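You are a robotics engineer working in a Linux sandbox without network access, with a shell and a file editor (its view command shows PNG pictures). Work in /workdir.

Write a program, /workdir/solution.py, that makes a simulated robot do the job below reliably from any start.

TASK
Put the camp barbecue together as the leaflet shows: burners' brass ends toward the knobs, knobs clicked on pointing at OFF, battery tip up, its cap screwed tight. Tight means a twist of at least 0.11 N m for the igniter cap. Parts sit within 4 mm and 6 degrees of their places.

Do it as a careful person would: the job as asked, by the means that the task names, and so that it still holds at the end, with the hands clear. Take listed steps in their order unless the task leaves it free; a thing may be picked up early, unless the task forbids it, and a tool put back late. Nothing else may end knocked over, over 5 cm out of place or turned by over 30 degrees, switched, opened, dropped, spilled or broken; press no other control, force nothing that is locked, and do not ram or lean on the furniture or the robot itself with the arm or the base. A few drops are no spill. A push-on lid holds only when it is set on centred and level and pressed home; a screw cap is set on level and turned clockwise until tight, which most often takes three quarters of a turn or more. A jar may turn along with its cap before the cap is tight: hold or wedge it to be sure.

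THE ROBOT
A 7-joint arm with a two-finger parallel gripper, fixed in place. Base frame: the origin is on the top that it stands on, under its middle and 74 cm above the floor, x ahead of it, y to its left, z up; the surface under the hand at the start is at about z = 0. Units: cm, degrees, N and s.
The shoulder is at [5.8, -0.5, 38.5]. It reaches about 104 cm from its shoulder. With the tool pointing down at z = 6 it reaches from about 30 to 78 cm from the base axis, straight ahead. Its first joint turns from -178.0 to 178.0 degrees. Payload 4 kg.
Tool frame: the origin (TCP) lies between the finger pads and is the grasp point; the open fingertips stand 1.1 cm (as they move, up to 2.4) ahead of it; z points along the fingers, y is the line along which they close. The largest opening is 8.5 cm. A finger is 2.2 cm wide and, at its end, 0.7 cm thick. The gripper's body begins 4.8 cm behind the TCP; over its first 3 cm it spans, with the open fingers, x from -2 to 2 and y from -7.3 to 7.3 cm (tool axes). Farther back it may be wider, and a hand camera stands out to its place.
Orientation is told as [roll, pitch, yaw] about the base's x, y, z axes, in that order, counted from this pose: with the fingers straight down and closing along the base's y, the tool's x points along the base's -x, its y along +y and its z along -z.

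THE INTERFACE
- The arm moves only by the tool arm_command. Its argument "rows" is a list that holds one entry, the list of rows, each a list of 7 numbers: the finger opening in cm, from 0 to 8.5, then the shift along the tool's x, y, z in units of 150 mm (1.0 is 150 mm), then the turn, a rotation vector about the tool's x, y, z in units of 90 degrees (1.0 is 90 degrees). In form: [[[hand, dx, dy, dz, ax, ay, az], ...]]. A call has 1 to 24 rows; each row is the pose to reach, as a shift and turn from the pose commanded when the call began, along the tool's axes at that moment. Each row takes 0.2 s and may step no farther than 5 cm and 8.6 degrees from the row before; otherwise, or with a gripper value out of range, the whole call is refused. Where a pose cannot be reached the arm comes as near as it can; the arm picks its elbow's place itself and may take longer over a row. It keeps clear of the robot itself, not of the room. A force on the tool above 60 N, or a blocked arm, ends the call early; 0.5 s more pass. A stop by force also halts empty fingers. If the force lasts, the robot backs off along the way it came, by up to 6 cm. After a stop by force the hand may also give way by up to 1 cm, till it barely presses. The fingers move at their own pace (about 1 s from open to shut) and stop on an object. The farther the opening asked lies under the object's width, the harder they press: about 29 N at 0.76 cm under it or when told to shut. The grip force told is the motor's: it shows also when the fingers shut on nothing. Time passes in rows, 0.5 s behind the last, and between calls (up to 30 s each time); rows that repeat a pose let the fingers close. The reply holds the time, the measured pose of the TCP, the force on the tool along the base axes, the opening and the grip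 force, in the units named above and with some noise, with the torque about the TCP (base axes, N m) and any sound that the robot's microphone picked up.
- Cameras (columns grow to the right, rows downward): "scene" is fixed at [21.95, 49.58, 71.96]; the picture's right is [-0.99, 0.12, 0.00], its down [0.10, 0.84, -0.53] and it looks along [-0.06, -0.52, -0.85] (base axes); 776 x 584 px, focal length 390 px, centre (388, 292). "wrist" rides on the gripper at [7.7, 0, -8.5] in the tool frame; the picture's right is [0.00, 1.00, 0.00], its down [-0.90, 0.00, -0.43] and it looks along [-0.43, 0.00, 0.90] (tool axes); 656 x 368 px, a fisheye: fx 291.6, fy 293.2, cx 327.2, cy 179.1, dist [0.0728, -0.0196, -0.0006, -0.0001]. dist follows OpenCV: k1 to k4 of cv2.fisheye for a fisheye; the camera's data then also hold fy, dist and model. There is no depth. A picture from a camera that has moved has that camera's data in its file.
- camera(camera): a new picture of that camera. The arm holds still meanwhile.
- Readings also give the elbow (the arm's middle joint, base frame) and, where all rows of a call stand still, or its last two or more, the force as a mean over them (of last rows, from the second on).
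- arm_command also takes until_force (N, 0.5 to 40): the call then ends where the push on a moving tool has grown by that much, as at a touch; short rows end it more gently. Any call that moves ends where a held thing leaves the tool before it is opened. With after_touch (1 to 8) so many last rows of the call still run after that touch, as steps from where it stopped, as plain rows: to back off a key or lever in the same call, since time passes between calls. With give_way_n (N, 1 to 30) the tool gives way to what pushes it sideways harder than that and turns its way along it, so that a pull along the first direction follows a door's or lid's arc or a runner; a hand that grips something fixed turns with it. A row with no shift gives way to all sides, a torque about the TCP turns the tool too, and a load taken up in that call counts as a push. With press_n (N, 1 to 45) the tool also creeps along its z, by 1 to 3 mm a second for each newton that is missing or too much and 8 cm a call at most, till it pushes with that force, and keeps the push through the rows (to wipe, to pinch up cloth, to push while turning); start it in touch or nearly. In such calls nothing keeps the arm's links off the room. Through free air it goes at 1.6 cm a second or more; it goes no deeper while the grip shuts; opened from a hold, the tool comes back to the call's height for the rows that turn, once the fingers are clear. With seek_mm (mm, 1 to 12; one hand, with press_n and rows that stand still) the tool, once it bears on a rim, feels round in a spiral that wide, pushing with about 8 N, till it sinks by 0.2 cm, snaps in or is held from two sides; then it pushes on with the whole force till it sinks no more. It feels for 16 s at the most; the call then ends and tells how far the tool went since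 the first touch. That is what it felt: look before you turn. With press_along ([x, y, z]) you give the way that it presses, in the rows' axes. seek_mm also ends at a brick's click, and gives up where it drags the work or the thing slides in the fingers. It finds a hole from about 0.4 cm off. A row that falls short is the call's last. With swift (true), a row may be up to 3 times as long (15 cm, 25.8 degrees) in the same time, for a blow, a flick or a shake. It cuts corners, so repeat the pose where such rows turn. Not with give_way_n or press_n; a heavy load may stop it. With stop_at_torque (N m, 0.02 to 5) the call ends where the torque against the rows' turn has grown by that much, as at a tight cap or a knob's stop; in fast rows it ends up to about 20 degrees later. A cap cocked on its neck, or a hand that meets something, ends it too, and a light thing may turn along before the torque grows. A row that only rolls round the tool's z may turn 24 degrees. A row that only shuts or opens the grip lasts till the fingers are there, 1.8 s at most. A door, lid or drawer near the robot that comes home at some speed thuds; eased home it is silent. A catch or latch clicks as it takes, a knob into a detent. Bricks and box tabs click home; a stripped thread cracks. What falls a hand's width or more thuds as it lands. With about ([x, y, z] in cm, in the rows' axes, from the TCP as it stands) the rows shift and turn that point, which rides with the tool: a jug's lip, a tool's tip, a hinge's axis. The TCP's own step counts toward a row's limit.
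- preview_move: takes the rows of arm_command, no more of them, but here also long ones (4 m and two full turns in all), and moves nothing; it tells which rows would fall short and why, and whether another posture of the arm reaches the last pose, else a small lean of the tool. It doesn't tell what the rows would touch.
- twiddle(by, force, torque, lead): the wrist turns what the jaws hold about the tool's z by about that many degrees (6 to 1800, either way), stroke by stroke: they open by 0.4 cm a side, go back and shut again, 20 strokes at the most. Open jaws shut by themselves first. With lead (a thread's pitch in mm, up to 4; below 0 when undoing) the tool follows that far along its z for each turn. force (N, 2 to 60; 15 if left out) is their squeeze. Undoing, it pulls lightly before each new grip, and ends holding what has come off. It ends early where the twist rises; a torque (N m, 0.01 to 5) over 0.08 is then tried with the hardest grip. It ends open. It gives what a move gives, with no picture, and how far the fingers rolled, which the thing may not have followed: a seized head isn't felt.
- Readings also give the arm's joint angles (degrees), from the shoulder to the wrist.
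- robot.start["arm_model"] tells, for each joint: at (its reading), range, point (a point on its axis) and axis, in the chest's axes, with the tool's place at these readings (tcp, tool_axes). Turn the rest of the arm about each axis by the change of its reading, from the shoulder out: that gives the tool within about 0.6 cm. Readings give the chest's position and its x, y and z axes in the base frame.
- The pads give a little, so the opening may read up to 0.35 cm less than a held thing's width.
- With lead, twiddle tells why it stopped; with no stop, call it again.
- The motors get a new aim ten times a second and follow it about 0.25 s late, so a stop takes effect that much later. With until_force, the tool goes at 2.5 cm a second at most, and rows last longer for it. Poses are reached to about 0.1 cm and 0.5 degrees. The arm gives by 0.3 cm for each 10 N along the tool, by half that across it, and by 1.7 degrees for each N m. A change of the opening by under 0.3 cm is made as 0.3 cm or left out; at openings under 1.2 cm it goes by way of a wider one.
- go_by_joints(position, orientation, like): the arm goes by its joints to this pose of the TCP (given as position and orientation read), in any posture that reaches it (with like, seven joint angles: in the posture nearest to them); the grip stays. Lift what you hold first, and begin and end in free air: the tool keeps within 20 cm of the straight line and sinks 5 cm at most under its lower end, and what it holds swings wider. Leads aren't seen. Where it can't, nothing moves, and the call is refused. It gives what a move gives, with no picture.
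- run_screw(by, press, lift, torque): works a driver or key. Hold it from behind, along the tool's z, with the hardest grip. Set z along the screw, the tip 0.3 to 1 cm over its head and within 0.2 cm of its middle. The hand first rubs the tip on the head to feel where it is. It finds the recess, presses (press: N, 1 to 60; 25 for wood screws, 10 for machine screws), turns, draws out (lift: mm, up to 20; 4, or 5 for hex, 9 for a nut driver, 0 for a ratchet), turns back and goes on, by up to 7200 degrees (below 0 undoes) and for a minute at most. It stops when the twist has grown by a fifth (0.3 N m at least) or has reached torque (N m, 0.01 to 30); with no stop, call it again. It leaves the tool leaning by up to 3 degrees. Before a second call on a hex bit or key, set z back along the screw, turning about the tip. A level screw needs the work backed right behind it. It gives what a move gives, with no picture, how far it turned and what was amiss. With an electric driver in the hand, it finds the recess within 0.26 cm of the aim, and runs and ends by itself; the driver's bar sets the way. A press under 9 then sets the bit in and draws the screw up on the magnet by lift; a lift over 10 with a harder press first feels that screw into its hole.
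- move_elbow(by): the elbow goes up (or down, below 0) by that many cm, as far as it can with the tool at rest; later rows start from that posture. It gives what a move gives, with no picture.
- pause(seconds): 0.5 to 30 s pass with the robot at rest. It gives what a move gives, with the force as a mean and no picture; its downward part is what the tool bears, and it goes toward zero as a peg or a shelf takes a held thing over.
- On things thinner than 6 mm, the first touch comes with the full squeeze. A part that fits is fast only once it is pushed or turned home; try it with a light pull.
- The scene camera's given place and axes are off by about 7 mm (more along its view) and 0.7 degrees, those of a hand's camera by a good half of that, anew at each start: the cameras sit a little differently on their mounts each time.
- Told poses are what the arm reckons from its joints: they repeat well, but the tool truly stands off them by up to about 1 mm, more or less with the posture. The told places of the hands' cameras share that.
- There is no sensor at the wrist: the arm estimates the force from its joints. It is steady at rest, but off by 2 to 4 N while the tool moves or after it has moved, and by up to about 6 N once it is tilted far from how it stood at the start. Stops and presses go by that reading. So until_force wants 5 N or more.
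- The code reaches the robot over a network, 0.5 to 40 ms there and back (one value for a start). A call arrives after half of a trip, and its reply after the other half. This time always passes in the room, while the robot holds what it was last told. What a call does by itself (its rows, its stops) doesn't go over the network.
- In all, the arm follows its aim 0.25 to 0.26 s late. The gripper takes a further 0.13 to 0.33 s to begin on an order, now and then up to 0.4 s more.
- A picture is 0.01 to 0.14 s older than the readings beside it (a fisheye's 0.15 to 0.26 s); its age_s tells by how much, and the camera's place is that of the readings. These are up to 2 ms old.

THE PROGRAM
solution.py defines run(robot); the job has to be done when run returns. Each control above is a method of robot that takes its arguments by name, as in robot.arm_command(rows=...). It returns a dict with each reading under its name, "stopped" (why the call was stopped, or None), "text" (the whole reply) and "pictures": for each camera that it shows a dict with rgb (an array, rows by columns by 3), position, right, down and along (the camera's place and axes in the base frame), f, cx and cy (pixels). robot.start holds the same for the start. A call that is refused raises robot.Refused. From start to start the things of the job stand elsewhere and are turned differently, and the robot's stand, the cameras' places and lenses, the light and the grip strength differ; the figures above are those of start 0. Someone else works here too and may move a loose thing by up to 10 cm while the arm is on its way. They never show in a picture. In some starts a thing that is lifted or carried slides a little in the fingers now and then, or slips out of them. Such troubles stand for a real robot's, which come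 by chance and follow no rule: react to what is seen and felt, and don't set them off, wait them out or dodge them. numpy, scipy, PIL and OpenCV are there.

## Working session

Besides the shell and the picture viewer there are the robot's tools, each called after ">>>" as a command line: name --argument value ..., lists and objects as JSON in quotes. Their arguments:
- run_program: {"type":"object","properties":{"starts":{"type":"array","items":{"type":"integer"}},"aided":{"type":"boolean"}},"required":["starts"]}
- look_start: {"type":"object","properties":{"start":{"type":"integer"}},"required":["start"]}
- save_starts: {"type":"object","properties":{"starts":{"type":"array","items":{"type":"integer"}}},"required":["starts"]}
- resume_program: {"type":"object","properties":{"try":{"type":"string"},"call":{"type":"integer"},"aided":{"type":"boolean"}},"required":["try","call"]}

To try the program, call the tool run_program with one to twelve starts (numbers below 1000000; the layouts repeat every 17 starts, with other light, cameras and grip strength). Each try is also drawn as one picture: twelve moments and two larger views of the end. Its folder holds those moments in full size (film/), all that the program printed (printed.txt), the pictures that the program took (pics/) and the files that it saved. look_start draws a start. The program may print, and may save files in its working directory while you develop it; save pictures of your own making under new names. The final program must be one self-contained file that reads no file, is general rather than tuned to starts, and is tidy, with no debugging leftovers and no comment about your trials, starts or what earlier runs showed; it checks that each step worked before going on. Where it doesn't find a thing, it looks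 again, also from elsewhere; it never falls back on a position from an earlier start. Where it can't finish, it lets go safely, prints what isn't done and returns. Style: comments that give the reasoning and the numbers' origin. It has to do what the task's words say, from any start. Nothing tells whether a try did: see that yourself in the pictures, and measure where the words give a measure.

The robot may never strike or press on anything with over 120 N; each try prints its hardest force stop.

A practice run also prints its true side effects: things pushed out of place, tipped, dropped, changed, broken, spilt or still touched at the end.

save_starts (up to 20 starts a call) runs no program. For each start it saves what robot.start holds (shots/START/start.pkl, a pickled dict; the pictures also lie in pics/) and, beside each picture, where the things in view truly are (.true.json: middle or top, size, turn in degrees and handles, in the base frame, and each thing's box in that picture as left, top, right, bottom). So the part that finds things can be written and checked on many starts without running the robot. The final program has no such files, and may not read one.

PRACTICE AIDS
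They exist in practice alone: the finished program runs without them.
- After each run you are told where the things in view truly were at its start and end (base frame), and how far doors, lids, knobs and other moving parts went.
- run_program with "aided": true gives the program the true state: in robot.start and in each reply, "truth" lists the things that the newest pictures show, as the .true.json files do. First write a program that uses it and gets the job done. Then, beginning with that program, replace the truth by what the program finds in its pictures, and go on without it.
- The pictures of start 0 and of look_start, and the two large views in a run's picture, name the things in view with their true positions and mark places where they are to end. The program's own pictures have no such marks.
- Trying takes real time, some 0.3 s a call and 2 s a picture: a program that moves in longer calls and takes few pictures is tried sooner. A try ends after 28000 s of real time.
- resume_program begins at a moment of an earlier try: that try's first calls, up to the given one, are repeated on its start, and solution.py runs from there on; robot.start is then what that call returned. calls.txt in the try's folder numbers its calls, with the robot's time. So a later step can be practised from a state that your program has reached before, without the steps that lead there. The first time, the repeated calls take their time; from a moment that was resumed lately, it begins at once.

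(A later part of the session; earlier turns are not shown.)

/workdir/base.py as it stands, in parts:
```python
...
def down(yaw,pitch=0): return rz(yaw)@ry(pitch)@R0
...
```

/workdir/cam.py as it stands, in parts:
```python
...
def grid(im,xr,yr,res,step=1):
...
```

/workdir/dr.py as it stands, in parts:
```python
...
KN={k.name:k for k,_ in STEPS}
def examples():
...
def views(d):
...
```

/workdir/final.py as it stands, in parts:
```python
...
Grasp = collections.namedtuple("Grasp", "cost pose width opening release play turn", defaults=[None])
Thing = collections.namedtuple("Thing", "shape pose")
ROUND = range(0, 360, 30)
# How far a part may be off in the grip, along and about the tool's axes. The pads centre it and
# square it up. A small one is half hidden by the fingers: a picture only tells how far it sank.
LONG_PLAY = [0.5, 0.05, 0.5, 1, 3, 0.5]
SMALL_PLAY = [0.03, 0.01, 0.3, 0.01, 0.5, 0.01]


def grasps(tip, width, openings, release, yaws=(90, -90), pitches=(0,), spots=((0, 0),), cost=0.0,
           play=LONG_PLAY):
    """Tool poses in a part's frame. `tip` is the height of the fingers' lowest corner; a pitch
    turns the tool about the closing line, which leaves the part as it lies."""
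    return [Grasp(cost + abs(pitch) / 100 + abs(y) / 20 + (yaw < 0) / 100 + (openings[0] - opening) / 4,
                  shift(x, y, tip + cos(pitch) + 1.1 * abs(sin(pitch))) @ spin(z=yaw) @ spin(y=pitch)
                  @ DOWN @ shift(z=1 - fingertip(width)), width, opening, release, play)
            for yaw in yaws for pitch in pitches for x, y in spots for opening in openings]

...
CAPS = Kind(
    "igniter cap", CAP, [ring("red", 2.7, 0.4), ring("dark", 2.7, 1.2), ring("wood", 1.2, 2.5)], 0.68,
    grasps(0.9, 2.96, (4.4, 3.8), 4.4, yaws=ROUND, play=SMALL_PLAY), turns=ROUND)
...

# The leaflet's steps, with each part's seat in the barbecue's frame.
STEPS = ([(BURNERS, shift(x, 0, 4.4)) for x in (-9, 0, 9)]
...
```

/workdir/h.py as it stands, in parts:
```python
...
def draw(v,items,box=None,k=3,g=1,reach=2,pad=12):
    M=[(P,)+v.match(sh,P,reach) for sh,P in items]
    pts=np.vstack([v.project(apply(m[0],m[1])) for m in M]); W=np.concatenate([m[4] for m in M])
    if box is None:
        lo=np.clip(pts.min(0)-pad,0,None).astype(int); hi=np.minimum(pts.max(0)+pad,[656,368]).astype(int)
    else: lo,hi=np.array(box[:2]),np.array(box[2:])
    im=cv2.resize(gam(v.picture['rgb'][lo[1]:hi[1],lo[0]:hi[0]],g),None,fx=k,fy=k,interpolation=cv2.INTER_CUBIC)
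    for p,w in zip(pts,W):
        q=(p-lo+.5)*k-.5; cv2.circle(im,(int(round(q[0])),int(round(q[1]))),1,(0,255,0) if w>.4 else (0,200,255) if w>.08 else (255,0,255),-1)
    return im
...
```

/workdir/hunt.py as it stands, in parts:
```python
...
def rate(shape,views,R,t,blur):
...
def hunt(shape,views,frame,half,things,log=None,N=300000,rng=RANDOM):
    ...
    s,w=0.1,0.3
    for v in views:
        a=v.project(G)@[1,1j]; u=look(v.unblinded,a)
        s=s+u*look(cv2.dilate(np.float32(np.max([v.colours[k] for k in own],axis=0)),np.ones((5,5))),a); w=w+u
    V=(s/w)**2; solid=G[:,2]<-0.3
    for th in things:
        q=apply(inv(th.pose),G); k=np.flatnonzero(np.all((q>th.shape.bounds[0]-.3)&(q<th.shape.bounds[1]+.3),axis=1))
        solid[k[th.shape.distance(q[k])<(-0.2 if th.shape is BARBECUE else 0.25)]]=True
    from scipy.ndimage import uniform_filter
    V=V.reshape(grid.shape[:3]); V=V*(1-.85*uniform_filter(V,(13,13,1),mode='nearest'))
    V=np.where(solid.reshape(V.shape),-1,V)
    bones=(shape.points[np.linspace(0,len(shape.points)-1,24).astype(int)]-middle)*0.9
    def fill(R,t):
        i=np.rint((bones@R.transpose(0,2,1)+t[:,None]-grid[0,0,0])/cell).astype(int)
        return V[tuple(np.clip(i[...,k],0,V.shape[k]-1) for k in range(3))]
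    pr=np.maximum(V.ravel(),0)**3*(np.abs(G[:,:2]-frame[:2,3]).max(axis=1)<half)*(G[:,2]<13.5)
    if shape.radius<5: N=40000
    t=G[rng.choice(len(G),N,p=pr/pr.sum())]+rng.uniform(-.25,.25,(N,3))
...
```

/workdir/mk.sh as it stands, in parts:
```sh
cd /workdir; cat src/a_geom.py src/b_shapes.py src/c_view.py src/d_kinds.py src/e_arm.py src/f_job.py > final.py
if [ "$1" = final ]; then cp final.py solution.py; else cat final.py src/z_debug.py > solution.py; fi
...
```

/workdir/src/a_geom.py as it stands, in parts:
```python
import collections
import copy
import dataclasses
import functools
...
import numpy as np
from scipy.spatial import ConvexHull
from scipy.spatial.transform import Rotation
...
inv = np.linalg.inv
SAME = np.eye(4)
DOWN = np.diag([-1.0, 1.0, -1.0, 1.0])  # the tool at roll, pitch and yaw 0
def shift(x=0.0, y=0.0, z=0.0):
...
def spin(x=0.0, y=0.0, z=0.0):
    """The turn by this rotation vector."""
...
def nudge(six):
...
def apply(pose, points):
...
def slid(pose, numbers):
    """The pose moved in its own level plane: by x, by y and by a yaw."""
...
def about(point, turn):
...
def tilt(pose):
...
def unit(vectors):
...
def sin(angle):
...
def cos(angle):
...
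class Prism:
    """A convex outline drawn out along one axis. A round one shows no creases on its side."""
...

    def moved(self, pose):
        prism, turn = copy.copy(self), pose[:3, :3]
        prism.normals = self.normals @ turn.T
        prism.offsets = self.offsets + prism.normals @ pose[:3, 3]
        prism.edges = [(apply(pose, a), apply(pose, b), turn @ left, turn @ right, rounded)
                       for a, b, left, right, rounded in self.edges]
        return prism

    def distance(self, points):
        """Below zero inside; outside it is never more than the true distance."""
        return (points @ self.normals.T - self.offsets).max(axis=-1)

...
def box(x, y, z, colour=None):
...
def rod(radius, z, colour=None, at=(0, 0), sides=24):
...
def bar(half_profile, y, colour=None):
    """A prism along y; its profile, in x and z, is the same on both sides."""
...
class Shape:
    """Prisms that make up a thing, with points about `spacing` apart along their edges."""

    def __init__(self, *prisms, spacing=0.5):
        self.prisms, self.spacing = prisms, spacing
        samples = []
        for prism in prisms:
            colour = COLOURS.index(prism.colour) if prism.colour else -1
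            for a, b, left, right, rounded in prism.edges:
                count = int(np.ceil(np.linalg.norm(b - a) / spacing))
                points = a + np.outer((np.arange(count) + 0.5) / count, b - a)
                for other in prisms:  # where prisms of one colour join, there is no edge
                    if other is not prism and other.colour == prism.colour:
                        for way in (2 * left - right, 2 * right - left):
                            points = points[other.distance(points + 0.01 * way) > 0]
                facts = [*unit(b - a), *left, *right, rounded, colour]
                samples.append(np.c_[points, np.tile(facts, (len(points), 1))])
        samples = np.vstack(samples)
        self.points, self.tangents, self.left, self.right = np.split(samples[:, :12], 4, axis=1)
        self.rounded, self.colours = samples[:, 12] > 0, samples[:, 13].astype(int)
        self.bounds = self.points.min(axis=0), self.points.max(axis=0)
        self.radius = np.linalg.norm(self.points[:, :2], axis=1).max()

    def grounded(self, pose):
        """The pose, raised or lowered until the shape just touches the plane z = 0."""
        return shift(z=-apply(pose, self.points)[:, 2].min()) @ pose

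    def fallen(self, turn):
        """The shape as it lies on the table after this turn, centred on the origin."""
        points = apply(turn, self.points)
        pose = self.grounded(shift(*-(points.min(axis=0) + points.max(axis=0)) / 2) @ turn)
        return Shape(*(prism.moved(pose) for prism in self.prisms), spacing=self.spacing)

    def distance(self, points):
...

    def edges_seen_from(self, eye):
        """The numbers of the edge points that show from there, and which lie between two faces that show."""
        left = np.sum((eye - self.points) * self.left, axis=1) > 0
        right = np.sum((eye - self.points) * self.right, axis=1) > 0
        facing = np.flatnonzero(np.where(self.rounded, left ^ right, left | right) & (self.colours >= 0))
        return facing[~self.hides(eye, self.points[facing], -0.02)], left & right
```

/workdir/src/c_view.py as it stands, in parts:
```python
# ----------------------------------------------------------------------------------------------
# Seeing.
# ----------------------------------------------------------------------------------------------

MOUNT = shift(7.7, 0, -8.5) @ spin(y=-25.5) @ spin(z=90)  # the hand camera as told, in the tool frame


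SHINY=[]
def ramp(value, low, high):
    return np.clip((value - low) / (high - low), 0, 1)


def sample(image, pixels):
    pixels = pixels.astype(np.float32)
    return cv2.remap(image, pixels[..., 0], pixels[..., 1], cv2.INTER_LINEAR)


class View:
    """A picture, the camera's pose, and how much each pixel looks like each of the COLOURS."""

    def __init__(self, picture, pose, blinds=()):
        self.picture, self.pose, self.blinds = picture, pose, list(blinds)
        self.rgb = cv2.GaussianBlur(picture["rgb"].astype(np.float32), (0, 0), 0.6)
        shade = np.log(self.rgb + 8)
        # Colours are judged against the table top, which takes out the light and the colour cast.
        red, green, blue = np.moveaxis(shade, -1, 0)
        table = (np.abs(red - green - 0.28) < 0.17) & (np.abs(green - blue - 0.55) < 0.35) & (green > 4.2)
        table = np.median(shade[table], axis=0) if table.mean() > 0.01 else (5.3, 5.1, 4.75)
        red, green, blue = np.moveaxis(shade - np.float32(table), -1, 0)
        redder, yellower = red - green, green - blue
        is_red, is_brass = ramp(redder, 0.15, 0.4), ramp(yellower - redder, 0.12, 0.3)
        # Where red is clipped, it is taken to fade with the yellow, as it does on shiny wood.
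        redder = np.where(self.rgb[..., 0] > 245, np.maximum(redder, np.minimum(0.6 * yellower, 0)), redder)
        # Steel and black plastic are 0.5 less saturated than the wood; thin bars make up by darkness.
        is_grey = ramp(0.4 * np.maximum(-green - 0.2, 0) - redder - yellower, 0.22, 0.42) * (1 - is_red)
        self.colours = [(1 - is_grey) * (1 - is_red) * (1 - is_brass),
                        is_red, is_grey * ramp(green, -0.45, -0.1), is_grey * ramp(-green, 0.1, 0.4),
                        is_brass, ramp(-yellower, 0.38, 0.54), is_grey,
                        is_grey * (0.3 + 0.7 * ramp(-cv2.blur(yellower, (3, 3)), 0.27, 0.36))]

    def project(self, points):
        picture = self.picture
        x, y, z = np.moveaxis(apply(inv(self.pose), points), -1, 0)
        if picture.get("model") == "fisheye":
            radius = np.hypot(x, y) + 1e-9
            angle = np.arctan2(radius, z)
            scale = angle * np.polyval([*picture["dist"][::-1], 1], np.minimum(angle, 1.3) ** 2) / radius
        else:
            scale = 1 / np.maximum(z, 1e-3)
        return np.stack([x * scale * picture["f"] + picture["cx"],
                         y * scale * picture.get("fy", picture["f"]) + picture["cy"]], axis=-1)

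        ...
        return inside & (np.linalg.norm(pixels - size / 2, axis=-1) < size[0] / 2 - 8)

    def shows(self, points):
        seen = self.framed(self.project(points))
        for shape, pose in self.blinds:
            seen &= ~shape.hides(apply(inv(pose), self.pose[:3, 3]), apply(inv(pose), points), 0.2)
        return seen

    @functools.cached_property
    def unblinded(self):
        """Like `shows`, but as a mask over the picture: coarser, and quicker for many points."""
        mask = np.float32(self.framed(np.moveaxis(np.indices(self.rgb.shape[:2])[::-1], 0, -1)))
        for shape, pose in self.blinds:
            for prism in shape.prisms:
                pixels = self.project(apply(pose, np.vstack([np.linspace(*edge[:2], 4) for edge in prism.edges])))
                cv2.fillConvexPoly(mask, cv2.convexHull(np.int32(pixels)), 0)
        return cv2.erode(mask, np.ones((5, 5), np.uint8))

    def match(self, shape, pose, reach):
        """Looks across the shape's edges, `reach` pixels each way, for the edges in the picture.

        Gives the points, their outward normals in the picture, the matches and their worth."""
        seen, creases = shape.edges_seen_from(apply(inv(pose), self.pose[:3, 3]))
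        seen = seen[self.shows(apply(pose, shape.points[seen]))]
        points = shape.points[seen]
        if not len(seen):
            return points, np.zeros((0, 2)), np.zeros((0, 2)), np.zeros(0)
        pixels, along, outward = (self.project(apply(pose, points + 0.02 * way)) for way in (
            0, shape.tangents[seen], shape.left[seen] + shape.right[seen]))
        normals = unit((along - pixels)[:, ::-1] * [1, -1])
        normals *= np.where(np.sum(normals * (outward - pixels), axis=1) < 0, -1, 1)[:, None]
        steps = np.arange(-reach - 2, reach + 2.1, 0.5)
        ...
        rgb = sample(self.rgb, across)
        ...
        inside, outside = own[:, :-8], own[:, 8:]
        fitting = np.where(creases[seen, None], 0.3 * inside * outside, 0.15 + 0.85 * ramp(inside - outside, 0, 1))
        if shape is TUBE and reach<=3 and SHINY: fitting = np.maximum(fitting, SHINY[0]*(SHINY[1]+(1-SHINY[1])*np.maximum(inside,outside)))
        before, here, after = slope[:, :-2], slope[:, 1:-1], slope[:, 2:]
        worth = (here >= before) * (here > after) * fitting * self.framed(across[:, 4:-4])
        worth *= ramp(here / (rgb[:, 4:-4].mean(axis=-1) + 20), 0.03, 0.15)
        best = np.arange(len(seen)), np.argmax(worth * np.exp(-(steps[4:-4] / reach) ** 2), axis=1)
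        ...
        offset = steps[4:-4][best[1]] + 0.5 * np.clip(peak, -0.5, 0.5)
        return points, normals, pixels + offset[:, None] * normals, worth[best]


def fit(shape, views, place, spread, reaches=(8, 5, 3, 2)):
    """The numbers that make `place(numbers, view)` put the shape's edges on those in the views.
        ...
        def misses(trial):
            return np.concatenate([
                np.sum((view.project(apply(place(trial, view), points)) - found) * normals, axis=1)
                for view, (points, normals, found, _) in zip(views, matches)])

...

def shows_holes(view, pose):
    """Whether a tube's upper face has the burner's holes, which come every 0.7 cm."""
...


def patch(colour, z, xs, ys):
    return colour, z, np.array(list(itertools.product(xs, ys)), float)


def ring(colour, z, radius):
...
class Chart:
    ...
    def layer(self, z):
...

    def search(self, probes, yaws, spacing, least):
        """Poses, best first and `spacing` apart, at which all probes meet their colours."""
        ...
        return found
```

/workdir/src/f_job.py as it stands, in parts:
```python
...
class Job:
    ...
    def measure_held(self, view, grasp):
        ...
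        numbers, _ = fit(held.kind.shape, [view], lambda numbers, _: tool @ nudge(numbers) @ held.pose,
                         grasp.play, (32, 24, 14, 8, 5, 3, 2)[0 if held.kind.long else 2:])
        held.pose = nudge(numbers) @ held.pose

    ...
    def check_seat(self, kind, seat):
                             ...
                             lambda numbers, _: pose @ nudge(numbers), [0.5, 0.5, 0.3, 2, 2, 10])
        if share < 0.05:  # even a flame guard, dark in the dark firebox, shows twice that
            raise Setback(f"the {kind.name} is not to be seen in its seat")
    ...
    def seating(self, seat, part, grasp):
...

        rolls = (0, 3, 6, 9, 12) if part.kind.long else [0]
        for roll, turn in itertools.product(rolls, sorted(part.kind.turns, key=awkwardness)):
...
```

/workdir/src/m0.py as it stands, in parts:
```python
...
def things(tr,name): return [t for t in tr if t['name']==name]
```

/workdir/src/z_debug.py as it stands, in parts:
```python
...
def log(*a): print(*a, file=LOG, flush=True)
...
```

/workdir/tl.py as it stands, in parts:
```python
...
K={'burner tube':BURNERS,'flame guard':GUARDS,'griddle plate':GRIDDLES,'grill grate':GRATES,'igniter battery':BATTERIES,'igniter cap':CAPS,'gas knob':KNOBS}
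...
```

```bash
cd /workdir; python - <<'E'
p='src/a_geom.py'; s=open(p).read()
s=s.replace("import copy\n","").replace("from scipy.spatial import ConvexHull","from scipy.ndimage import uniform_filter\nfrom scipy.spatial import ConvexHull")
a=s.index("    def moved(self, pose):"); b=s.index("    def distance(self, points):")
s=s[:a]+s[b:]
a=s.index("    def fallen(self, turn):"); b=s.index("    def distance(self, points):",a)
s=s[:a]+s[b:]
s=s.replace('''    def __init__(self, *prisms, spacing=0.5):
        self.prisms, self.spacing = prisms, spacing
''','''    def __init__(self, *prisms, spacing=0.5, shiny=False):
        self.prisms, self.shiny = prisms, shiny
''')
s=s.replace('''        self.bounds = self.points.min(axis=0), self.points.max(axis=0)
        self.radius = np.linalg.norm(self.points[:, :2], axis=1).max()

    def grounded(self, pose):
        """The pose, raised or lowered until the shape just touches the plane z = 0."""
        return shift(z=-apply(pose, self.points)[:, 2].min()) @ pose
''','''        self.corners = np.array([edge[0] for prism in prisms for edge in prism.edges])
        self.bounds = self.corners.min(axis=0), self.corners.max(axis=0)
        self.middle = np.mean(self.bounds, axis=0)
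        self.radius = np.linalg.norm(self.points[:, :2], axis=1).max()
        self.long = self.radius > 5

    def lowest(self, pose):
        return apply(pose, self.corners)[:, 2].min()

    def grounded(self, pose):
        """The pose, raised or lowered until the shape just touches the plane z = 0."""
        return shift(z=-self.lowest(pose)) @ pose
''')
s=s.replace('''    def edges_seen_from(self, eye):
        """The numbers of the edge points that show from there, and which lie between two faces that show."""''','''    def edges_seen_from(self, eye):
        """The numbers of the edge points that show from there; and which points lie on creases."""''')
s+='''Thing = collections.namedtuple("Thing", "shape pose")


def gap(a, b):
    """The distance between two things, counted up to 3 cm."""
    least = 3.0
    for one, other in ((a, b), (b, a)):
        points = apply(inv(other.pose) @ one.pose, one.shape.points)
        low, high = other.shape.bounds
        points = points[np.all((points > low - least) & (points < high + least), axis=1)]
        if len(points):
            least = min(least, other.shape.distance(points).min())
    return least


'''
open(p,'w').write(s)

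open('src/b_shapes.py','w').write('''# The things' sizes were measured in close pictures and by the opening of the fingers. A part's
# origin is the middle of its foot. The long ones run along y; a knob points along +y.
TUBE_PROFILE = [(0.6, 0), (1.1, 0.4), (1.1, 1.2), (0.6, 1.6)]
TUBE = Shape(bar(TUBE_PROFILE, (-5.22, 7.3), "white"), bar(TUBE_PROFILE, (-7.3, -5.22), "brass"), shiny=True)
GUARD = Shape(*(Prism([(s * x, z) for x, z in sheet], 1, (-8.1, 8.1), "slate") for s in (1, -1)
                for sheet in ([(2.2, 0), (2.2, 0.9), (2.05, 0.9), (2.05, 0)],
                              [(2.2, 0.9), (0, 2.1), (0, 1.93), (2.2, 0.73)])))
GRIDDLE = Shape(box((-4.37, 4.37), (-8.77, 8.77), (0, 0.4), "dark"),
                *(box((s * 4.08, s * 4.37), (-8.77, 8.77), (0, 2.13), "dark") for s in (1, -1)),
                *(box((-4.37, 4.37), (s * 8.5, s * 8.77), (0, 1.15), "dark") for s in (1, -1)))
BARS = 2.07  # from one bar of a grate to the next
GRATE = Shape(*(box((x - 0.24, x + 0.24), (-8.79, 8.79), (0.05, 1.03), "dark")
                for x in BARS * np.arange(-2, 3)),
              *(box((-4.38, 4.38), (s * 8.22, s * 8.79), (0.05, 1.03), "dark") for s in (1, -1)))
# The battery's bare upper third mirrors the table, so it is given no colour.
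BATTERY = Shape(rod(0.69, (0, 3.3), "blue"), rod(0.69, (3.3, 4.76)), rod(0.69, (4.76, 4.78), "grey"))
CAP = Shape(rod(1.5, (0, 2.6), "dark"), rod(0.83, (2.6, 2.92), "red"))
THREAD = 0.6  # how far the cap sinks as it is screwed on
KNOB = Shape(rod(1.69, (0, 1.13), "dark"), bar([(0.6, 1.13), (0.54, 2.67)], (-1.62, 1.62), "dark"),
             box((-0.23, 0.23), (0.28, 1.56), (2.67, 2.69), "white"), spacing=0.25)

# The barbecue's origin is on the table under the middle of its firebox; the knobs' deck lies at -y.
STEMS = [(x, -13.05) for x in (-10.5, -4.0, 2.5)]
WELL = (10.3, -13.05)
BARBECUE = Shape(
    box((-14.15, 14.15), (-16.75, -9.6), (0, 9.65)), box((-14, 14), (-9.5, 9.5), (0, 2.5)),  # deck, floor
    *(box((-14.15, 14.15), (s * 9.0, s * 9.6), (0, 10.4)) for s in (1, -1)),  # walls
    *(box((s * 13.6, s * 14.15), (-9.6, 9.6), (0, 10.4)) for s in (1, -1)),
    *(rod(0.28, (9.65, 10.9), at=at, sides=4) for at in STEMS),
    rod(1.05, (9.65, 10.3), at=WELL, sides=8),
    box((14, 16.3), (-13.8, -12.3), (4, 6.5)),  # gas inlet
    *(box((s * 14, s * 16.85), (-4.9, 4.9), (8, 9)) for s in (1, -1)), spacing=1)  # handles
# Its pose is measured by what stays in sight to the end: the deck, the rounded rim and the sockets.
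RIM = [(s * (0.09 + 0.2 * sin(a)), 10.23 + 0.2 * cos(a)) for s in (1, -1) for a in (10, 35, 60, 90)]
TOP = Shape(
    box((-14.15, 14.15), (-16.73, -9.5), (9.64, 9.65), "red"),
    *(Prism(np.add(RIM, (s * 9.29, 0)), 0, (-13.6, 13.6), "red", rounded=True) for s in (1, -1)),
    *(Prism(np.add(RIM, (s * 13.87, 0)), 1, (-9.6, 9.6), "red", rounded=True) for s in (1, -1)),
    *(rod(0.9, (9.65, 9.8), "white", at) for at in STEMS),
    rod(1.05, (9.65, 10.3), "dark", WELL))

LEAFLET = Shape(Prism([(-9.65, 0), (3.3, 26.5), (3.4, 26.5), (-9.55, 0)], 0, (-21, 21), "white"),
                Prism([(-9.5, 0), (3.4, 26.4), (9.65, 0)], 0, (-20.9, 20.9)), spacing=1.5)
BLOCK = Shape(rod(3.1, (0, 2.2), sides=12), spacing=1.5)  # round the 4.4 cm square, however it is turned
TABLE = Shape(box((-150, 150), (-150, 150), (-20, 0)), spacing=100)
# The robot's own stand, in the base frame: foot, plate, first link and camera pole.
STAND = Shape(rod(12.5, (0, 4), sides=16), box((-10, 11.5), (-14, 21), (7.3, 10)),
              rod(5, (10, 45), at=(6, 0), sides=8), rod(4.5, (10, 70), at=(-6, 16), sides=8), spacing=1.5)
# Behind the hand, in the tool frame: the camera with its bracket, and the wrist.
WRIST = Shape(box((0, 10), (-2.5, 2.5), (-12, -7.5)), box((0, 9), (-4.5, 4.5), (-16.5, -12)),
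              box((-5.5, -3), (-2.3, 2.3), (-11.5, -7.5)), rod(4.8, (-36, -14), sides=8), spacing=1.5)
WIDEST = 8.5


def fingertip(width):
    """How far the tips stand ahead of the TCP. On their 5.75 cm links they swing from 1.1 to 2.4."""
    return 1.1 - 4.4 + np.sqrt(5.75 ** 2 - (width / 2 - 0.57) ** 2)


@functools.cache
def hand(width):
    """The gripper at an opening, in the tool frame; its linkage is as the hand camera shows it."""
    inner, tip = width / 2, fingertip(width)
    swing = np.degrees(np.arccos((inner - 0.57) / 5.75)) - 56.7
    y, z = 3.06 + 3.17 * cos(swing), -8.35 + 3.17 * sin(swing)
    finger = [(inner, tip), (inner + 0.7, tip), (inner + 1.15, tip - 1.2),
              (inner + 1.15, tip - 4), (inner, tip - 4)]
    links = [(inner + 0.1, tip - 3.9), (inner + 1.2, tip - 3.9), (inner + 3.2, tip - 4.7),
             (y + 0.7, z), (y + 0.3, z - 0.8), (0.7, -8.5)]
    knuckle = [(inner + 0.1, tip - 3.9), (inner + 1.3, tip - 3.9), (2, -8.5), (0.7, -8.5)]
    return Shape(*(Prism([(s * a, b) for a, b in outline], 0, (-half, half))
                   for s in (1, -1) for outline, half in ((finger, 1.1), (links, 1.3), (knuckle, 2.0))),
                 box((-2.0, 2.0), (-3.8, 3.8), (-8.7, -6.3)), rod(3.8, (-14, -8.7), sides=12), spacing=1)


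''')

p='src/c_view.py'; s=open(p).read()
s=s.replace("SHINY=[]\n","")
a=s.index("        self.colours = [(1 - is_grey)"); b=s.index("    def project(")
s=s[:a]+'''        # The flame guards are 0.1 bluer than the firebox, and the battery is bluer again by as much.
        is_slate = is_grey * (0.3 + 0.7 * ramp(-cv2.blur(yellower, (3, 3)), 0.27, 0.36))
        self.colours = np.float32([(1 - is_grey) * (1 - is_red) * (1 - is_brass), is_red,
                                   is_grey * ramp(green, -0.45, -0.1), is_grey * ramp(-green, 0.1, 0.4),
                                   is_brass, ramp(-yellower, 0.38, 0.54), is_grey, is_slate])

'''+s[b:]
s=s.replace('''                pixels = self.project(apply(pose, np.vstack([np.linspace(*edge[:2], 4) for edge in prism.edges])))
                cv2.fillConvexPoly(mask, cv2.convexHull(np.int32(pixels)), 0)''','''                points = np.vstack([np.linspace(*edge[:2], 4) for edge in prism.edges])
                cv2.fillConvexPoly(mask, cv2.convexHull(np.int32(self.project(apply(pose, points)))), 0)''')
s=s.replace("Gives the points, their outward normals","Gives the points' numbers, their outward normals").replace("in the picture, the matches and their worth.","in the picture, the matches and their worth.")
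s=s.replace("            return points, np.zeros((0, 2))","            return seen, np.zeros((0, 2))").replace("        return points, normals, pixels + offset","        return seen, normals, pixels + offset")
a=s.index("        fitting = np.where(creases"); b=s.index("        before, here, after = slope")
s=s[:a]+'''        fitting = np.where(creases[seen, None], 0.3 * inside * outside,
                           0.15 + 0.85 * ramp(inside - outside, 0, 1))
        if shape.shiny and reach <= 3:  # any facet may mirror its surroundings; all its edges are crisp
            fitting = 0.15 + 0.85 * np.maximum(inside, outside)
'''+s[b:]
s=s.replace('''                np.sum((view.project(apply(place(trial, view), points)) - found) * normals, axis=1)
                for view, (points, normals, found, _) in zip(views, matches)])''','''                np.sum((view.project(apply(place(trial, view), shape.points[seen])) - found) * normals, 1)
                for view, (seen, normals, found, _) in zip(views, matches)])''')
a=s.index("def shows_holes("); b=s.index("def patch(")
s=s[:a]+'''def ends_met(shape, view, pose):
    """The share of the crosswise edges that is met: only they tell that a long part has slid."""
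    seen, _, _, worth = view.match(shape, pose, 2)
    worth = worth[np.abs(shape.tangents[seen, 1]) < 0.7]
    return worth.sum() / max(len(worth), 5)


'''+s[b:]
s=s.replace('''    def search(self, probes,''','''    @functools.cached_property
    def bareness(self):
        wood = cv2.blur(np.float32(self.layer(0)["wood"]), (5, 5)) > 0.6  # the blur takes out knots and seams
        return cv2.distanceTransform(np.uint8(wood), cv2.DIST_L2, 5) * self.cell

    def bare(self, points):
        """How far the bare table top stretches round each of the points."""
        cells = (apply(inv(self.frame), points) - self.grid[0, 0])[None, :, :2] / self.cell
        return sample(self.bareness, cells)[0]

    def search(self, probes,''')
s+='''# ----------------------------------------------------------------------------------------------
# Hunting for a part that has fallen, and so may lie anywhere and any way up.
# ----------------------------------------------------------------------------------------------

CHANCE = np.random.default_rng(0)
WAYS = unit(CHANCE.normal(size=(400, 3)))  # directions about 10 degrees apart
RANGE = 10  # how far from a spot a hunt goes: as far as most parts bounce


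def lookup(image, pixels, *layers):
    """The image's values at pixels that are given as complex numbers."""
    rows, columns = (np.clip(along + 0.5, 0, size - 1).astype(int)
                     for along, size in zip((pixels.imag, pixels.real), image.shape[-2:]))
    return image[(*layers, rows, columns)]


@functools.lru_cache(32)
def blurred(view, blur):
    """A view's edges and colours, spread over `blur` pixels.

    An edge is a complex number with twice the angle of its normal, so that speckle cancels out."""
    slope = (cv2.Sobel(view.rgb, -1, 1, 0) + 1j * cv2.Sobel(view.rgb, -1, 0, 1)) / 8
    edges = np.sum(slope ** 2, axis=-1) / (view.rgb.mean(axis=-1) + 20) ** 2
    edges *= view.unblinded * ramp(np.abs(edges) ** 0.5, 0.025, 0.1) / (np.abs(edges) + 1e-9)
    edges = cv2.GaussianBlur(np.dstack([edges.real, edges.imag]), (0, 0), blur) @ [1, 1j]
    edges *= 0.8 * np.hypot(blur, 1)  # this brings a lone edge back to 1
    return (edges / np.maximum(np.abs(edges), 1),
            np.array([cv2.GaussianBlur(colour, (0, 0), blur / 2) for colour in view.colours]))


@functools.cache
def outlines(shape):
    """For each of the WAYS, 48 edge points that show from there: place, direction, colour, crease."""
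    table = []
    for way in WAYS:
        seen, creases = shape.edges_seen_from(shape.middle + 25 * way)
        # Creases are faint, and the few crosswise edges have to fix a long part lengthwise.
        crosswise = shape.long & (np.abs(shape.tangents[seen, 1]) < 0.7)
        weights = np.cumsum(np.where(creases[seen], 0.4, 1) * (1 + crosswise))
        seen = seen[np.searchsorted(weights / weights[-1], (np.arange(48) + 0.5) / 48)]
        sense = np.sign(np.cross(shape.tangents[seen], shape.left[seen] + shape.right[seen]) @ way + 1e-9)
        table.append(np.c_[shape.points[seen] - shape.middle, shape.tangents[seen] * sense[:, None],
                           shape.colours[seen], creases[seen]])
    return np.array(table)


def likeness(shape, views, turns, middles, blur):
    """For many poses at once: how well the shape's edges and colours lie on those in the views."""
    total = 0
    for view in views:
        eyes = np.einsum("nji,nj->ni", turns, view.pose[:3, 3] - middles)
        outline = outlines(shape)[np.argmax(eyes @ WAYS.T, axis=1)]
        points, tangents = (outline[..., i:i + 3] @ turns.transpose(0, 2, 1) for i in (0, 3))
        pixels, ahead = (view.project(middles[:, None] + points + far * tangents) @ [1, 1j] for far in (0, 0.05))
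        inward = 1j * (ahead - pixels) / (np.abs(ahead - pixels) + 1e-9)
        edges, colours = blurred(view, blur)
        edge = np.clip((lookup(edges, pixels) * inward.conj() ** 2).real, 0, 1)
        inside, outside = (lookup(colours, pixels + side * inward, outline[..., 6].astype(int))
                           for side in (blur, -blur))
        score = (0.2 + edge) * (0.05 + inside) * np.where(outline[..., 7], 0.7 * outside, 1 - 0.75 * outside)
        total = total + np.where(lookup(view.unblinded, pixels), score, 0.1).mean(axis=1)
    return total / len(views)


class Volume:
    """How much each half centimetre of the space round a spot looks like a shape from all sides."""

    def __init__(self, shape, views, spot, things):
        level = np.arange(-RANGE - shape.radius, RANGE + shape.radius, 0.5)
        self.grid = np.stack(np.meshgrid(level + spot[0, 3], level + spot[1, 3], np.arange(-0.5, 17, 0.5),
                                         indexing="ij"), axis=-1)
        self.bones = 0.9 * (shape.points[np.linspace(0, len(shape.points) - 1, 24, dtype=int)] - shape.middle)
        sums, counts = 0.1, 0.3  # what no view shows looks a little like anything
        for view in views:
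            own = view.colours[np.unique(shape.colours[shape.colours >= 0])].max(axis=0)
            pixels = view.project(self.grid) @ [1, 1j]
            seen = lookup(view.unblinded, pixels)
            sums, counts = sums + seen * lookup(cv2.dilate(own, np.ones((5, 5))), pixels), counts + seen
        self.looks = (sums / counts) ** 2
        # A dark part stands out from what is round it; the dark firebox does not.
        self.looks *= 1 - 0.85 * uniform_filter(self.looks, (13, 13, 1), mode="nearest")
        self.looks[:, :, 0] = -1  # the table; where a known thing is, no other can be
        for other, pose in things:
            points = apply(inv(pose), self.grid)
            near = np.all((points > other.bounds[0] - 0.3) & (points < other.bounds[1] + 0.3), axis=-1)
            near[near] = other.distance(points[near]) < (-0.2 if other is BARBECUE else 0.25)
            self.looks[near] = -1
        self.odds = np.maximum(self.looks, 1e-4) ** 3 * (np.abs(self.grid - spot[:3, 3])[..., :2].max(-1) < RANGE)

    def draw(self, count):
        """Random places, more of them where it looks right."""
        cells = CHANCE.choice(self.odds.size, count, p=self.odds.ravel() / self.odds.sum())
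        return self.grid.reshape(-1, 3)[cells] + CHANCE.uniform(-0.25, 0.25, (count, 3))

    def filling(self, turns, middles):
        """The looks at 24 points of the shape, for many poses at once."""
        cells = np.rint((self.bones @ turns.transpose(0, 2, 1) + middles[:, None] - self.grid[0, 0, 0]) / 0.5)
        return self.looks[tuple(np.clip(cells.astype(int), 0, np.subtract(self.looks.shape, 1)).T)].T


def holes(views, pose):
    """The ripple on a burner's upper face, where two rows of holes come every 0.7 cm."""
    ys, ripple = np.arange(-4.5, 5, 0.1), 0
    points = apply(pose, np.stack(np.meshgrid([-0.3, 0.3], ys, [1.6]), axis=-1)[:, :, 0])
    for view in views:
        if unit(view.pose[:3, 3] - pose[:3, 3]) @ pose[:3, 2] > 0.2:
            shade = np.log(sample(view.rgb, view.project(points)).mean(axis=-1) + 8)
            shade = np.clip(shade - cv2.blur(shade, (1, 7)), -0.2, 0.2)
            ripple += np.abs(np.exp(2j * np.pi * ys / 0.7) @ shade).mean() / len(ys) - 0.012
    return ripple  # below zero for plain steel (0.002 a view), above it for holes (0.06)


def hunt(shape, views, spot, things):
    """How sure it is, and the pose, of the best find of a shape round a spot.

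    Many random poses are sifted by colour; the best then climb to ever less blurred edges."""
    volume = Volume(shape, views, spot, things)

    def rated(rate, turns, middles):
        return np.concatenate([rate(turns[i:i + 4000], middles[i:i + 4000]) for i in range(0, len(turns), 4000)])

    def score(turns, middles, blur=6):
        clashes = np.mean(volume.filling(turns, middles) < 0, axis=1)
        return likeness(shape, views, turns, middles, blur) * (1 - 1.5 * clashes)

    turns = Rotation.random(500000 if shape.long else 50000, random_state=CHANCE).as_matrix()
    if shape in (GRIDDLE, GRATE):  # these fall flat, and look much the same from below
        turns = turns[turns[:, 2, 2] > cos(55)]
    middles = volume.draw(len(turns))
    scores = rated(lambda *poses: volume.filling(*poses).mean(axis=1), turns, middles)
    half = (shape.bounds[1] - shape.bounds[0]) / 2
    # Steps that move the edges by about the blur, at 12 pixels to the centimetre.
    strides = np.r_[1 / np.hypot(np.roll(half, 1), np.roll(half, 2)), np.maximum(half / 4, 1)] / 12
    for keep, blur, rounds in ((30000, 6, 0), (1500, 6, 20), (500, 4, 30), (150, 2.5, 50), (50, 1.5, 80)):
        turns, middles = (values[np.argsort(-scores)[:keep]] for values in (turns, middles))
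        scores = rated(functools.partial(score, blur=blur), turns, middles)
        for _ in range(rounds):
            steps = CHANCE.normal(size=(keep, 6)) * CHANCE.integers(0, 2, (keep, 6))
            steps *= blur * strides * CHANCE.lognormal(0, 0.7, (keep, 1))
            trials = (turns @ Rotation.from_rotvec(steps[:, :3]).as_matrix(),
                      middles + np.einsum("nij,nj->ni", turns, steps[:, 3:]))
            trials += (score(*trials, blur),)
            better = trials[2] > scores
            turns[better], middles[better], scores[better] = (trial[better] for trial in trials)
    best, finds = shift(*middles[scores.argmax()]), []
    best[:3, :3] = turns[scores.argmax()]
    for roll in range(0, 180, 15) if shape is TUBE else [0]:  # only sharp edges tell a tube's roll
        def place(numbers, _=None):
            return best @ spin(y=roll) @ nudge(numbers) @ shift(*-shape.middle)

        numbers, share = fit(shape, views, place, [1, 1, 1, 10, 10, 10], (3, 3, 2, 2))
        finds.append((share, place(numbers)))
    share, pose = max(finds, key=lambda find: find[0])
    if shape is TUBE:
        pose = max(pose, pose @ about(shape.middle, spin(y=180)), key=functools.partial(holes, views))
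    return np.sqrt(share * max(scores.max(), 0)), pose


'''
open(p,'w').write(s)
E
cat > src/d_kinds.py <<'E'
# ----------------------------------------------------------------------------------------------
# The parts: how each is recognised, how it may be held, and where it belongs.
# ----------------------------------------------------------------------------------------------

ROUND = range(0, 360, 30)
STEEPEST = 56  # a tool that leans more than this has its wrist on the table
# How far a part may be off in the grip, along and about the tool's axes. The pads centre it and
# square it up. A small one is half hidden by the fingers: a picture only tells how far it sank.
LONG_PLAY = [0.5, 0.05, 0.5, 1, 3, 0.5]
SMALL_PLAY = [0.03, 0.01, 0.3, 0.01, 0.5, 0.01]


@dataclasses.dataclass(eq=False)
class Grasp:
    cost: float  # weighed against the hand's room in cm
    pose: np.ndarray  # of the tool, in the part's frame
    width: float  # of the part between the pads
    opening: float  # of the fingers as they come
    release: float  # and as they go
    play: list
    rest: int = 0  # the best of the kind's rests that it can be laid down in
    laid: np.ndarray = dataclasses.field(default_factory=SAME.copy)  # the part's pose for that

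    def lowest(self, tool):
        """The height of the hand's lowest corner, open or shut."""
        return min(shape.lowest(tool) for shape in (hand(self.width), hand(self.opening), WRIST))


def grasps(tip, width, openings, release, yaws=(90, -90), pitches=(0,), spots=((0, 0),), cost=0.0,
           play=LONG_PLAY):
    """Grasps from above. `tip` is the height of the fingers' lowest corner; a pitch turns the tool
    about the closing line. Upright, central and wide open is best."""
    return [Grasp(cost + abs(pitch) / 100 + abs(y) / 20 + (yaw < 0) / 100 + (openings[0] - opening) / 4,
                  shift(x, y, tip + cos(pitch) + 1.1 * abs(sin(pitch))) @ spin(z=yaw) @ spin(y=pitch)
                  @ DOWN @ shift(z=1 - fingertip(width)), width, opening, release, play)
            for yaw in yaws for pitch in pitches for x, y in spots for opening in openings]


def pinches(point, turns, width, bites, spots=(0,)):
    """Grasps for a fallen part: from above once it is turned so, reaching `bites` cm past the point."""
    return [dataclasses.replace(grasp, pose=shift(*point) @ inv(turn) @ grasp.pose)
            for turn in turns for bite in bites
            for grasp in grasps(-bite, width, (width + 1.3, width + 0.7), width + 1, cost=(bites[0] - bite) / 2,
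                                pitches=(0, 15, -15, 30, -30, 40, -40, 50, -50), spots=[(0, y) for y in spots])]


def wood_round(x, y):
    return [patch("wood", 0.8, [s * x], np.linspace(1 - y, y - 1, 8)) for s in (1, -1)] + [
        patch("wood", 0.8, np.linspace(1.3 - x, x - 1.3, 4), (-y, y))]


@dataclasses.dataclass(eq=False)
class Kind:
    name: str
    shape: Shape
    probes: list  # the colours on and round it, as it stands on the table
    least: float  # the lowest score of the probes that is believed: between true finds and false ones
    grasps: list  # for taking it to its seat
    pinches: list  # for taking it up when it has fallen
    rests: list  # ways to lay it down, each a list of turns: upright, then those that lead there
    give: float  # how far from upright it can be let go: half the angle at which it would tip
    turns: tuple = (0,)  # the yaws that leave it looking the same
    drop: float = 0.0  # how far over its seat the fingers may be stopped; the walls then guide it

    @functools.cached_property
    def rescues(self):
        """The pinches that fit round the part, each with the best way to lay it down."""
        fitting = (self.laying(grasp) for grasp in self.pinches
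                   if gap(Thing(WRIST, grasp.pose), Thing(self.shape, SAME)) > 0.5)
        return [grasp for grasp in fitting if grasp]

    def laying(self, grasp):
        for rest, turns in enumerate([[SAME], *self.rests]):
            turn = max(turns, key=lambda turn: tilt(turn @ grasp.pose))
            axis = unit(np.cross((turn @ grasp.pose)[:3, 2], [0, 0, -1]))
            give = 0 if rest else self.give
            for angle in np.arange(0, give + 1, 5):
                laid = self.shape.grounded(spin(*axis * angle) @ turn @ shift(*-self.shape.middle))
                fall = max(0.1 - grasp.lowest(laid @ grasp.pose), 0)  # where the hand would meet the table
                if tilt(laid @ grasp.pose) > 180 - STEEPEST and fall <= give / 35:
                    cost = grasp.cost + 2 * rest + angle / 50 + fall / 2 + (180 - tilt(laid @ grasp.pose)) / 100
                    return dataclasses.replace(grasp, cost=cost, rest=rest, laid=shift(z=fall) @ laid)
        return None


ALONG = [(0, 0), (0, 2), (0, -2)]
ON_END = [spin(x=90), spin(x=-90)]
ON_SIDE = [spin(x=90) @ spin(z=yaw) for yaw in range(0, 360, 15)]
UPRIGHT = [spin(z=yaw) for yaw in range(0, 180, 15)]
UPSIDE_DOWN = [spin(x=180) @ turn for turn in UPRIGHT]

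BURNERS = Kind(
    "burner", TUBE,
    [patch("white", 1.2, (-0.6, 0.6), np.linspace(-4.5, 6.8, 10)),
     patch("brass", 1.2, (-0.5, 0.5), (-6.8, -5.9)), *wood_round(1.8, 8)], 0.72,
    grasps(0.25, 2.2, (3.5, 2.9), 3.0, pitches=(0, 15, -15, 30, -30), spots=ALONG),
    [grasp for roll, width in ((0, 2.2), (51, 2.0), (90, 1.6), (129, 2.0))  # its four pairs of faces
     for grasp in pinches(TUBE.middle, [spin(y=roll), spin(y=roll + 180)], width, [0.6], (0, 3, -3, 6, -6))],
    rests=[ON_END, [spin(y=180)], [spin(y=90), spin(y=-90)]], give=15)
GUARDS = Kind(
    "flame guard", GUARD,
    [*(patch("grey", 1.2, (s * 0.6, s * 1.7), np.linspace(-7.6, 7.6, 9)) for s in (1, -1)),
     *wood_round(2.9, 8.9)], 0.86,
    grasps(0.15, 4.4, (5.6, 5.1), 5.2, pitches=(0, 15, -15, 30, -30), spots=ALONG),
    pinches((0, 0, 0.45), [SAME, spin(y=180)], 4.4, (0.6, 0.3, 0), (0, 3, -3, 6, -6)),
    rests=[ON_END, [spin(y=180)]], give=30, turns=(0, 180))
# The griddle is wider than the hand opens, so it is taken by a wall.
GRIDDLES = Kind(
    "griddle", GRIDDLE,
    [patch("dark", 0.8, np.linspace(-3.8, 3.8, 7), np.linspace(-8.2, 8.2, 9)), *wood_round(5.4, 9.6)], 0.9,
    grasps(0.45, 0.3, (1.9, 1.3), 1.0, pitches=(0, 8, -8, 16, -16), spots=[(4.22, 0), (-4.22, 0)]),
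    [grasp for x in (4.22, -4.22) for grasp in pinches((x, 0, 1.4), [SAME], 0.3, [0.8], (0, 3, -3))],
    rests=[], give=10, turns=(0, 180))
# A grate is taken round its three middle bars.
GRATES = Kind(
    "grate", GRATE,
    [patch("dark", 0.8, BARS * np.arange(-2, 3), np.linspace(-8.4, 8.4, 9)),
     patch("wood", 0.5, BARS * np.arange(-1.5, 2), np.linspace(-7, 7, 8)), *wood_round(5.2, 9.6)], 0.78,
    grasps(0.12, 4.64, [5.3], 5.3, pitches=(0, 8, -8, 16, -16, 24, -24)),
    [grasp for grasp in pinches(GRATE.middle, [SAME], 4.64, [0.35], (0, 3, -3)) if grasp.opening < 5.5],
    rests=[], give=10, turns=(0, 180))
BATTERIES = Kind(
    "battery", BATTERY,
    [ring("blue", 0.2, 0.2), ring("grey", 0.4, 0.2), ring("grey", 4.8, 0.3), ring("wood", 2.5, 2)], 0.66,
    grasps(2.7, 1.36, [3.0], 2.4, yaws=ROUND, pitches=(0, 15, -15, 30), play=SMALL_PLAY)
    + grasps(3.2, 1.36, [2.6], 2.4, yaws=range(0, 360, 8), pitches=(30, 37, 44, 51), play=SMALL_PLAY),
    pinches(BATTERY.middle, ON_SIDE, 1.36, [0.55], (0, -1)) + pinches((0, 0, 2), UPSIDE_DOWN, 1.36, [0.5]),
    rests=[ON_SIDE], give=0, turns=ROUND, drop=1.1)
CAPS = Kind(
    "igniter cap", CAP, [ring("red", 2.7, 0.4), ring("dark", 2.7, 1.2), ring("wood", 1.2, 2.5)], 0.68,
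    grasps(0.9, 2.96, (4.4, 3.8), 4.4, yaws=ROUND, play=SMALL_PLAY),
    pinches(CAP.middle, ON_SIDE + UPRIGHT + UPSIDE_DOWN, 2.96, [1.1]),
    rests=[ON_SIDE], give=20, turns=ROUND)
# A knob is taken by its blade, which the pads square up; failing that, round its base.
KNOBS = Kind(
    "knob", KNOB,
    [ring("dark", 0.8, 1.3), patch("white", 2.7, [0], (0.6, 0.9, 1.2)), ring("wood", 1.2, 2.5)], 0.75,
    grasps(1.25, 1.2, [2.6], 2.2, pitches=(0, 12, -12, 24, -24), play=SMALL_PLAY)
    + grasps(0.2, 3.38, [4.6], 4.2, yaws=range(0, 360, 45), pitches=(0, 12), cost=0.4,
             play=[0.1, 0.1, 0.3, 0.01, 0.5, 10]),
    pinches((0, 0, 0.56), ON_SIDE + UPSIDE_DOWN, 3.38, [1.2]) + pinches((0, 0, 0.56), UPRIGHT, 3.38, [0.4]),
    rests=[ON_SIDE], give=35)

# The leaflet's steps, with each part's seat in the barbecue's frame.
STEPS = ([(BURNERS, shift(x, 0, 4.4)) for x in (-9, 0, 9)]
         + [(GUARDS, shift(x, 0, 6.6)) for x in (-9, 0, 9)]
         + [(GRIDDLES, shift(-9.05, 0, 9.2)), (GRATES, shift(0, 0, 9.2)), (GRATES, shift(9.05, 0, 9.2))]
         + [(BATTERIES, shift(*WELL, 6.8)), (CAPS, shift(*WELL, 10.3))]
         + [(KNOBS, shift(*at, 9.8)) for at in STEMS])

BARBECUE_PROBES = [
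    patch("red", 9.7, np.linspace(-12.5, 12.5, 11), (-15.5, -13, -10.7)),
    patch("dark", 9.7, np.linspace(-8, 8, 5), np.linspace(-5, 5, 4)),
    ("red", 10.4, np.array([(x, y) for x in (-13.8, 13.8) for y in np.linspace(-9, 9, 7)]
                           + [(x, 9.3) for x in np.linspace(-12, 12, 9)]))]
LEAFLET_PROBES = [
    patch("white", 0.7, np.linspace(-20, 20, 21), [-9.3]), patch("wood", 0, np.linspace(-20, 20, 21), [-10.4]),
    patch("white", 1.5, (-20.4, 20.4), [-8.9]), patch("wood", 1.5, (-21.7, 21.7), [-8.9]),
    patch("white", 9, (-20.3, 20.3), [-5.2])]
BLOCK_PROBES = [ring("dark", 2.2, 0.3), ring("wood", 2.2, 1.2), ring("wood", 2.2, 1.9)]  # it shows by its hole


E
sed -i 's/held.kind.long/held.kind.shape.long/g; s/part.kind.long/part.kind.shape.long/g' src/f_job.py
sed -i 's/v.project(apply(m\[0\],m\[1\])) for m in M/v.project(apply(m[0],sh.points[m[1]])) for m,(sh,_) in zip(M,items)/' h.py
sh mk.sh; cat > tmp/hn.py <<'E'
import sys; sys.path.insert(0,'.')
from dr import *
NM={v:k for k,v in K.items()}
def context(d):
    return [Thing(BARBECUE,d['B']),Thing(STAND,SAME)]+[Thing(LEAFLET,p) for p in d['fixed']]+[Thing(k.shape,d['B']@s) for k,s in STEPS[:d['fitted']]]+[Thing(KN[n].shape,P) for n,P in d['loose']]
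for d in examples()[int(sys.argv[1])::2]:
    if d['truth']['tilt']<3 and d['truth']['centre'][2]<3: continue
    vs=views(d); T={tuple(t['centre']):t for v in vs for t in v.truth}
    for v in vs: v.unblinded; v.blinds.append(Thing(BARBECUE,d['B']))
    row=[]; things=context(d); t0=time.time()
    for kind in [KN[d['kind']]]*2+[k for k in KN.values() if k.name!=d['kind']][int(d['name'][:2])%3::3]:
        q,P=hunt(kind.shape,vs,d['slip'],things); c=apply(P,kind.shape.middle)
        t=min(T.values(),key=lambda t:np.linalg.norm(c-t['centre'])); e=np.linalg.norm(c-t['centre'])
        ok=e<.6 and t['name']==NM[kind]
        row.append(f"{kind.name[-5:]} {q:.2f} "+(f"+{tilt(P)-t['tilt']:.0f}" if ok else 'NO'+(t['name'][-4:] if e<1.5 else '')))
        if ok: things.append(Thing(kind.shape,P))
    print(d['name'],' | '.join(row),'%.0fs'%(time.time()-t0),flush=True)
E
export OMP_NUM_THREADS=1 OPENBLAS_NUM_THREADS=1; (python tmp/hn.py 0 > tmp/o0 2>&1 &  python tmp/hn.py 1 > tmp/o1 2>&1; wait); sort -k2,2 tmp/o0 tmp/o1
```

```text
29_07 grate 0.47 +0 | grate 0.24 NO | iddle 0.30 +-0 | knob 0.27 NO 18s
31_07 grate 0.58 +1 | grate 0.24 NOrate | guard 0.18 NO | r cap 0.30 NO 17s
17_05 guard 0.40 +1 | guard 0.30 +1 | grate 0.22 NO | knob 0.24 NO 20s
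18_03 guard 0.34 +-1 | guard 0.23 NO | urner 0.37 NOtube | ttery 0.14 NO 22s
18_04 guard 0.34 +0 | guard 0.19 NO | urner 0.32 NO | ttery 0.17 NO 22s
21_03 guard 0.32 +0 | guard 0.21 NO | urner 0.30 NO | ttery 0.13 NO 22s
21_04 guard 0.35 +-1 | guard 0.13 NO | urner 0.32 NO | ttery 0.15 NO 21s
25_04 guard 0.40 +0 | guard 0.30 NO | iddle 0.15 NO | r cap 0.23 NO 20s
26_03 guard 0.33 +-1 | guard 0.22 NOuard | grate 0.26 NO | knob 0.22 NO 17s
26_04 guard 0.31 +0 | guard 0.27 NOuard | grate 0.17 NO | knob 0.24 NO 17s
20_06 iddle 0.67 +-0 | iddle 0.35 NOlate | grate 0.24 NO | knob 0.19 NO 19s
29_06 iddle 0.52 +-0 | iddle 0.21 NO | grate 0.22 NO | knob 0.24 NO 19s
31_06 iddle 0.45 +-0 | iddle 0.17 NO | guard 0.20 NO | r cap 0.21 NO 18s
17_12 knob 0.57 +1 | knob 0.17 NO | iddle 0.14 NO | r cap 0.10 NO 16s
18_11 knob 0.57 +1 | knob 0.35 NO | urner 0.12 NO | grate 0.12 NO 19s
18_12 knob 0.57 +1 | knob 0.47 NOknob | urner 0.28 NO | grate 0.27 NO 19s
21_11 knob 0.64 +1 | knob 0.27 NO | urner 0.21 NO | grate 0.20 NO 19s
24_11 knob 0.22 NO | knob 0.37 +23 | urner 0.13 NO | grate 0.29 NO 20s
24_12 knob 0.55 +1 | knob 0.17 NO | urner 0.55 +3 | grate 0.19 NO 18s
30_11 knob 0.54 +0 | knob 0.43 +1 | urner 0.20 NO | grate 0.31 NO 18s
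30_13 knob 0.59 +0 | knob 0.20 NO | urner 0.38 NO | grate 0.25 NO 17s
31_11 knob 0.68 +0 | knob 0.43 NO cap | guard 0.28 NOrate | ttery 0.21 NO cap 15s
31_13 knob 0.67 +-0 | knob 0.42 NO cap | guard 0.21 NO | ttery 0.24 NO 17s
20_10 r cap 0.28 NO | r cap 0.29 NO | iddle 0.18 NO | knob 0.31 NOknob 16s
25_10 r cap 0.78 +1 | r cap 0.23 NO | guard 0.28 NO | ttery 0.14 NO 16s
17_09 ttery 0.57 +1 | ttery 0.10 NO | iddle 0.16 NO | knob 0.19 NO 17s
18_09 ttery 0.53 +0 | ttery 0.32 NO | urner 0.22 NO | grate 0.28 NO 18s
24_09 ttery 0.55 +1 | ttery 0.24 NO | urner 0.67 +1 | grate 0.29 NO 19s
26_09 ttery 0.50 +-1 | ttery 0.23 NOtery | iddle 0.14 NO | knob 0.28 NO 15s
27_09 ttery 0.57 +-1 | ttery 0.33 NO | urner 0.28 NOuard | grate 0.22 NO 17s
29_09 ttery 0.26 NOtery | ttery 0.26 +49 | iddle 0.18 NO | knob 0.19 NO 15s
31_09 ttery 0.55 +1 | ttery 0.34 NO | guard 0.25 NO | r cap 0.22 NO 12s
19_02 urner 0.42 +-0 | urner 0.41 NOtube | iddle 0.27 NO | r cap 0.23 NO 20s
20_01 urner 0.66 +-0 | urner 0.37 NOtube | grate 0.28 NO | knob 0.23 NO 21s
20_02 urner 0.56 +-0 | urner 0.39 NOtube | grate 0.22 NO | knob 0.17 NO 21s
24_01 urner 0.66 +0 | urner 0.28 NO | guard 0.20 NOtube | ttery 0.11 NO 21s
24_02 urner 0.55 +1 | urner 0.57 +1 | guard 0.11 NO | ttery 0.13 NO 22s
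25_00 urner 0.64 +0 | urner 0.45 +2 | iddle 0.13 NO | r cap 0.25 NO 21s
25_01 urner 0.62 +0 | urner 0.53 +1 | iddle 0.16 NO | r cap 0.24 NO 18s
26_02 urner 0.33 NO | urner 0.33 NO | grate 0.19 NO | knob 0.22 NO 18s
27_01 urner 0.61 +0 | urner 0.29 NOtube | guard 0.11 NO | ttery 0.15 NO 18s
27_02 urner 0.54 +-0 | urner 0.32 +-1 | guard 0.11 NO | ttery 0.12 NO 18s
30_02 urner 0.58 +-1 | urner 0.28 NOtube | guard 0.16 NO | ttery 0.07 NO 19s
```

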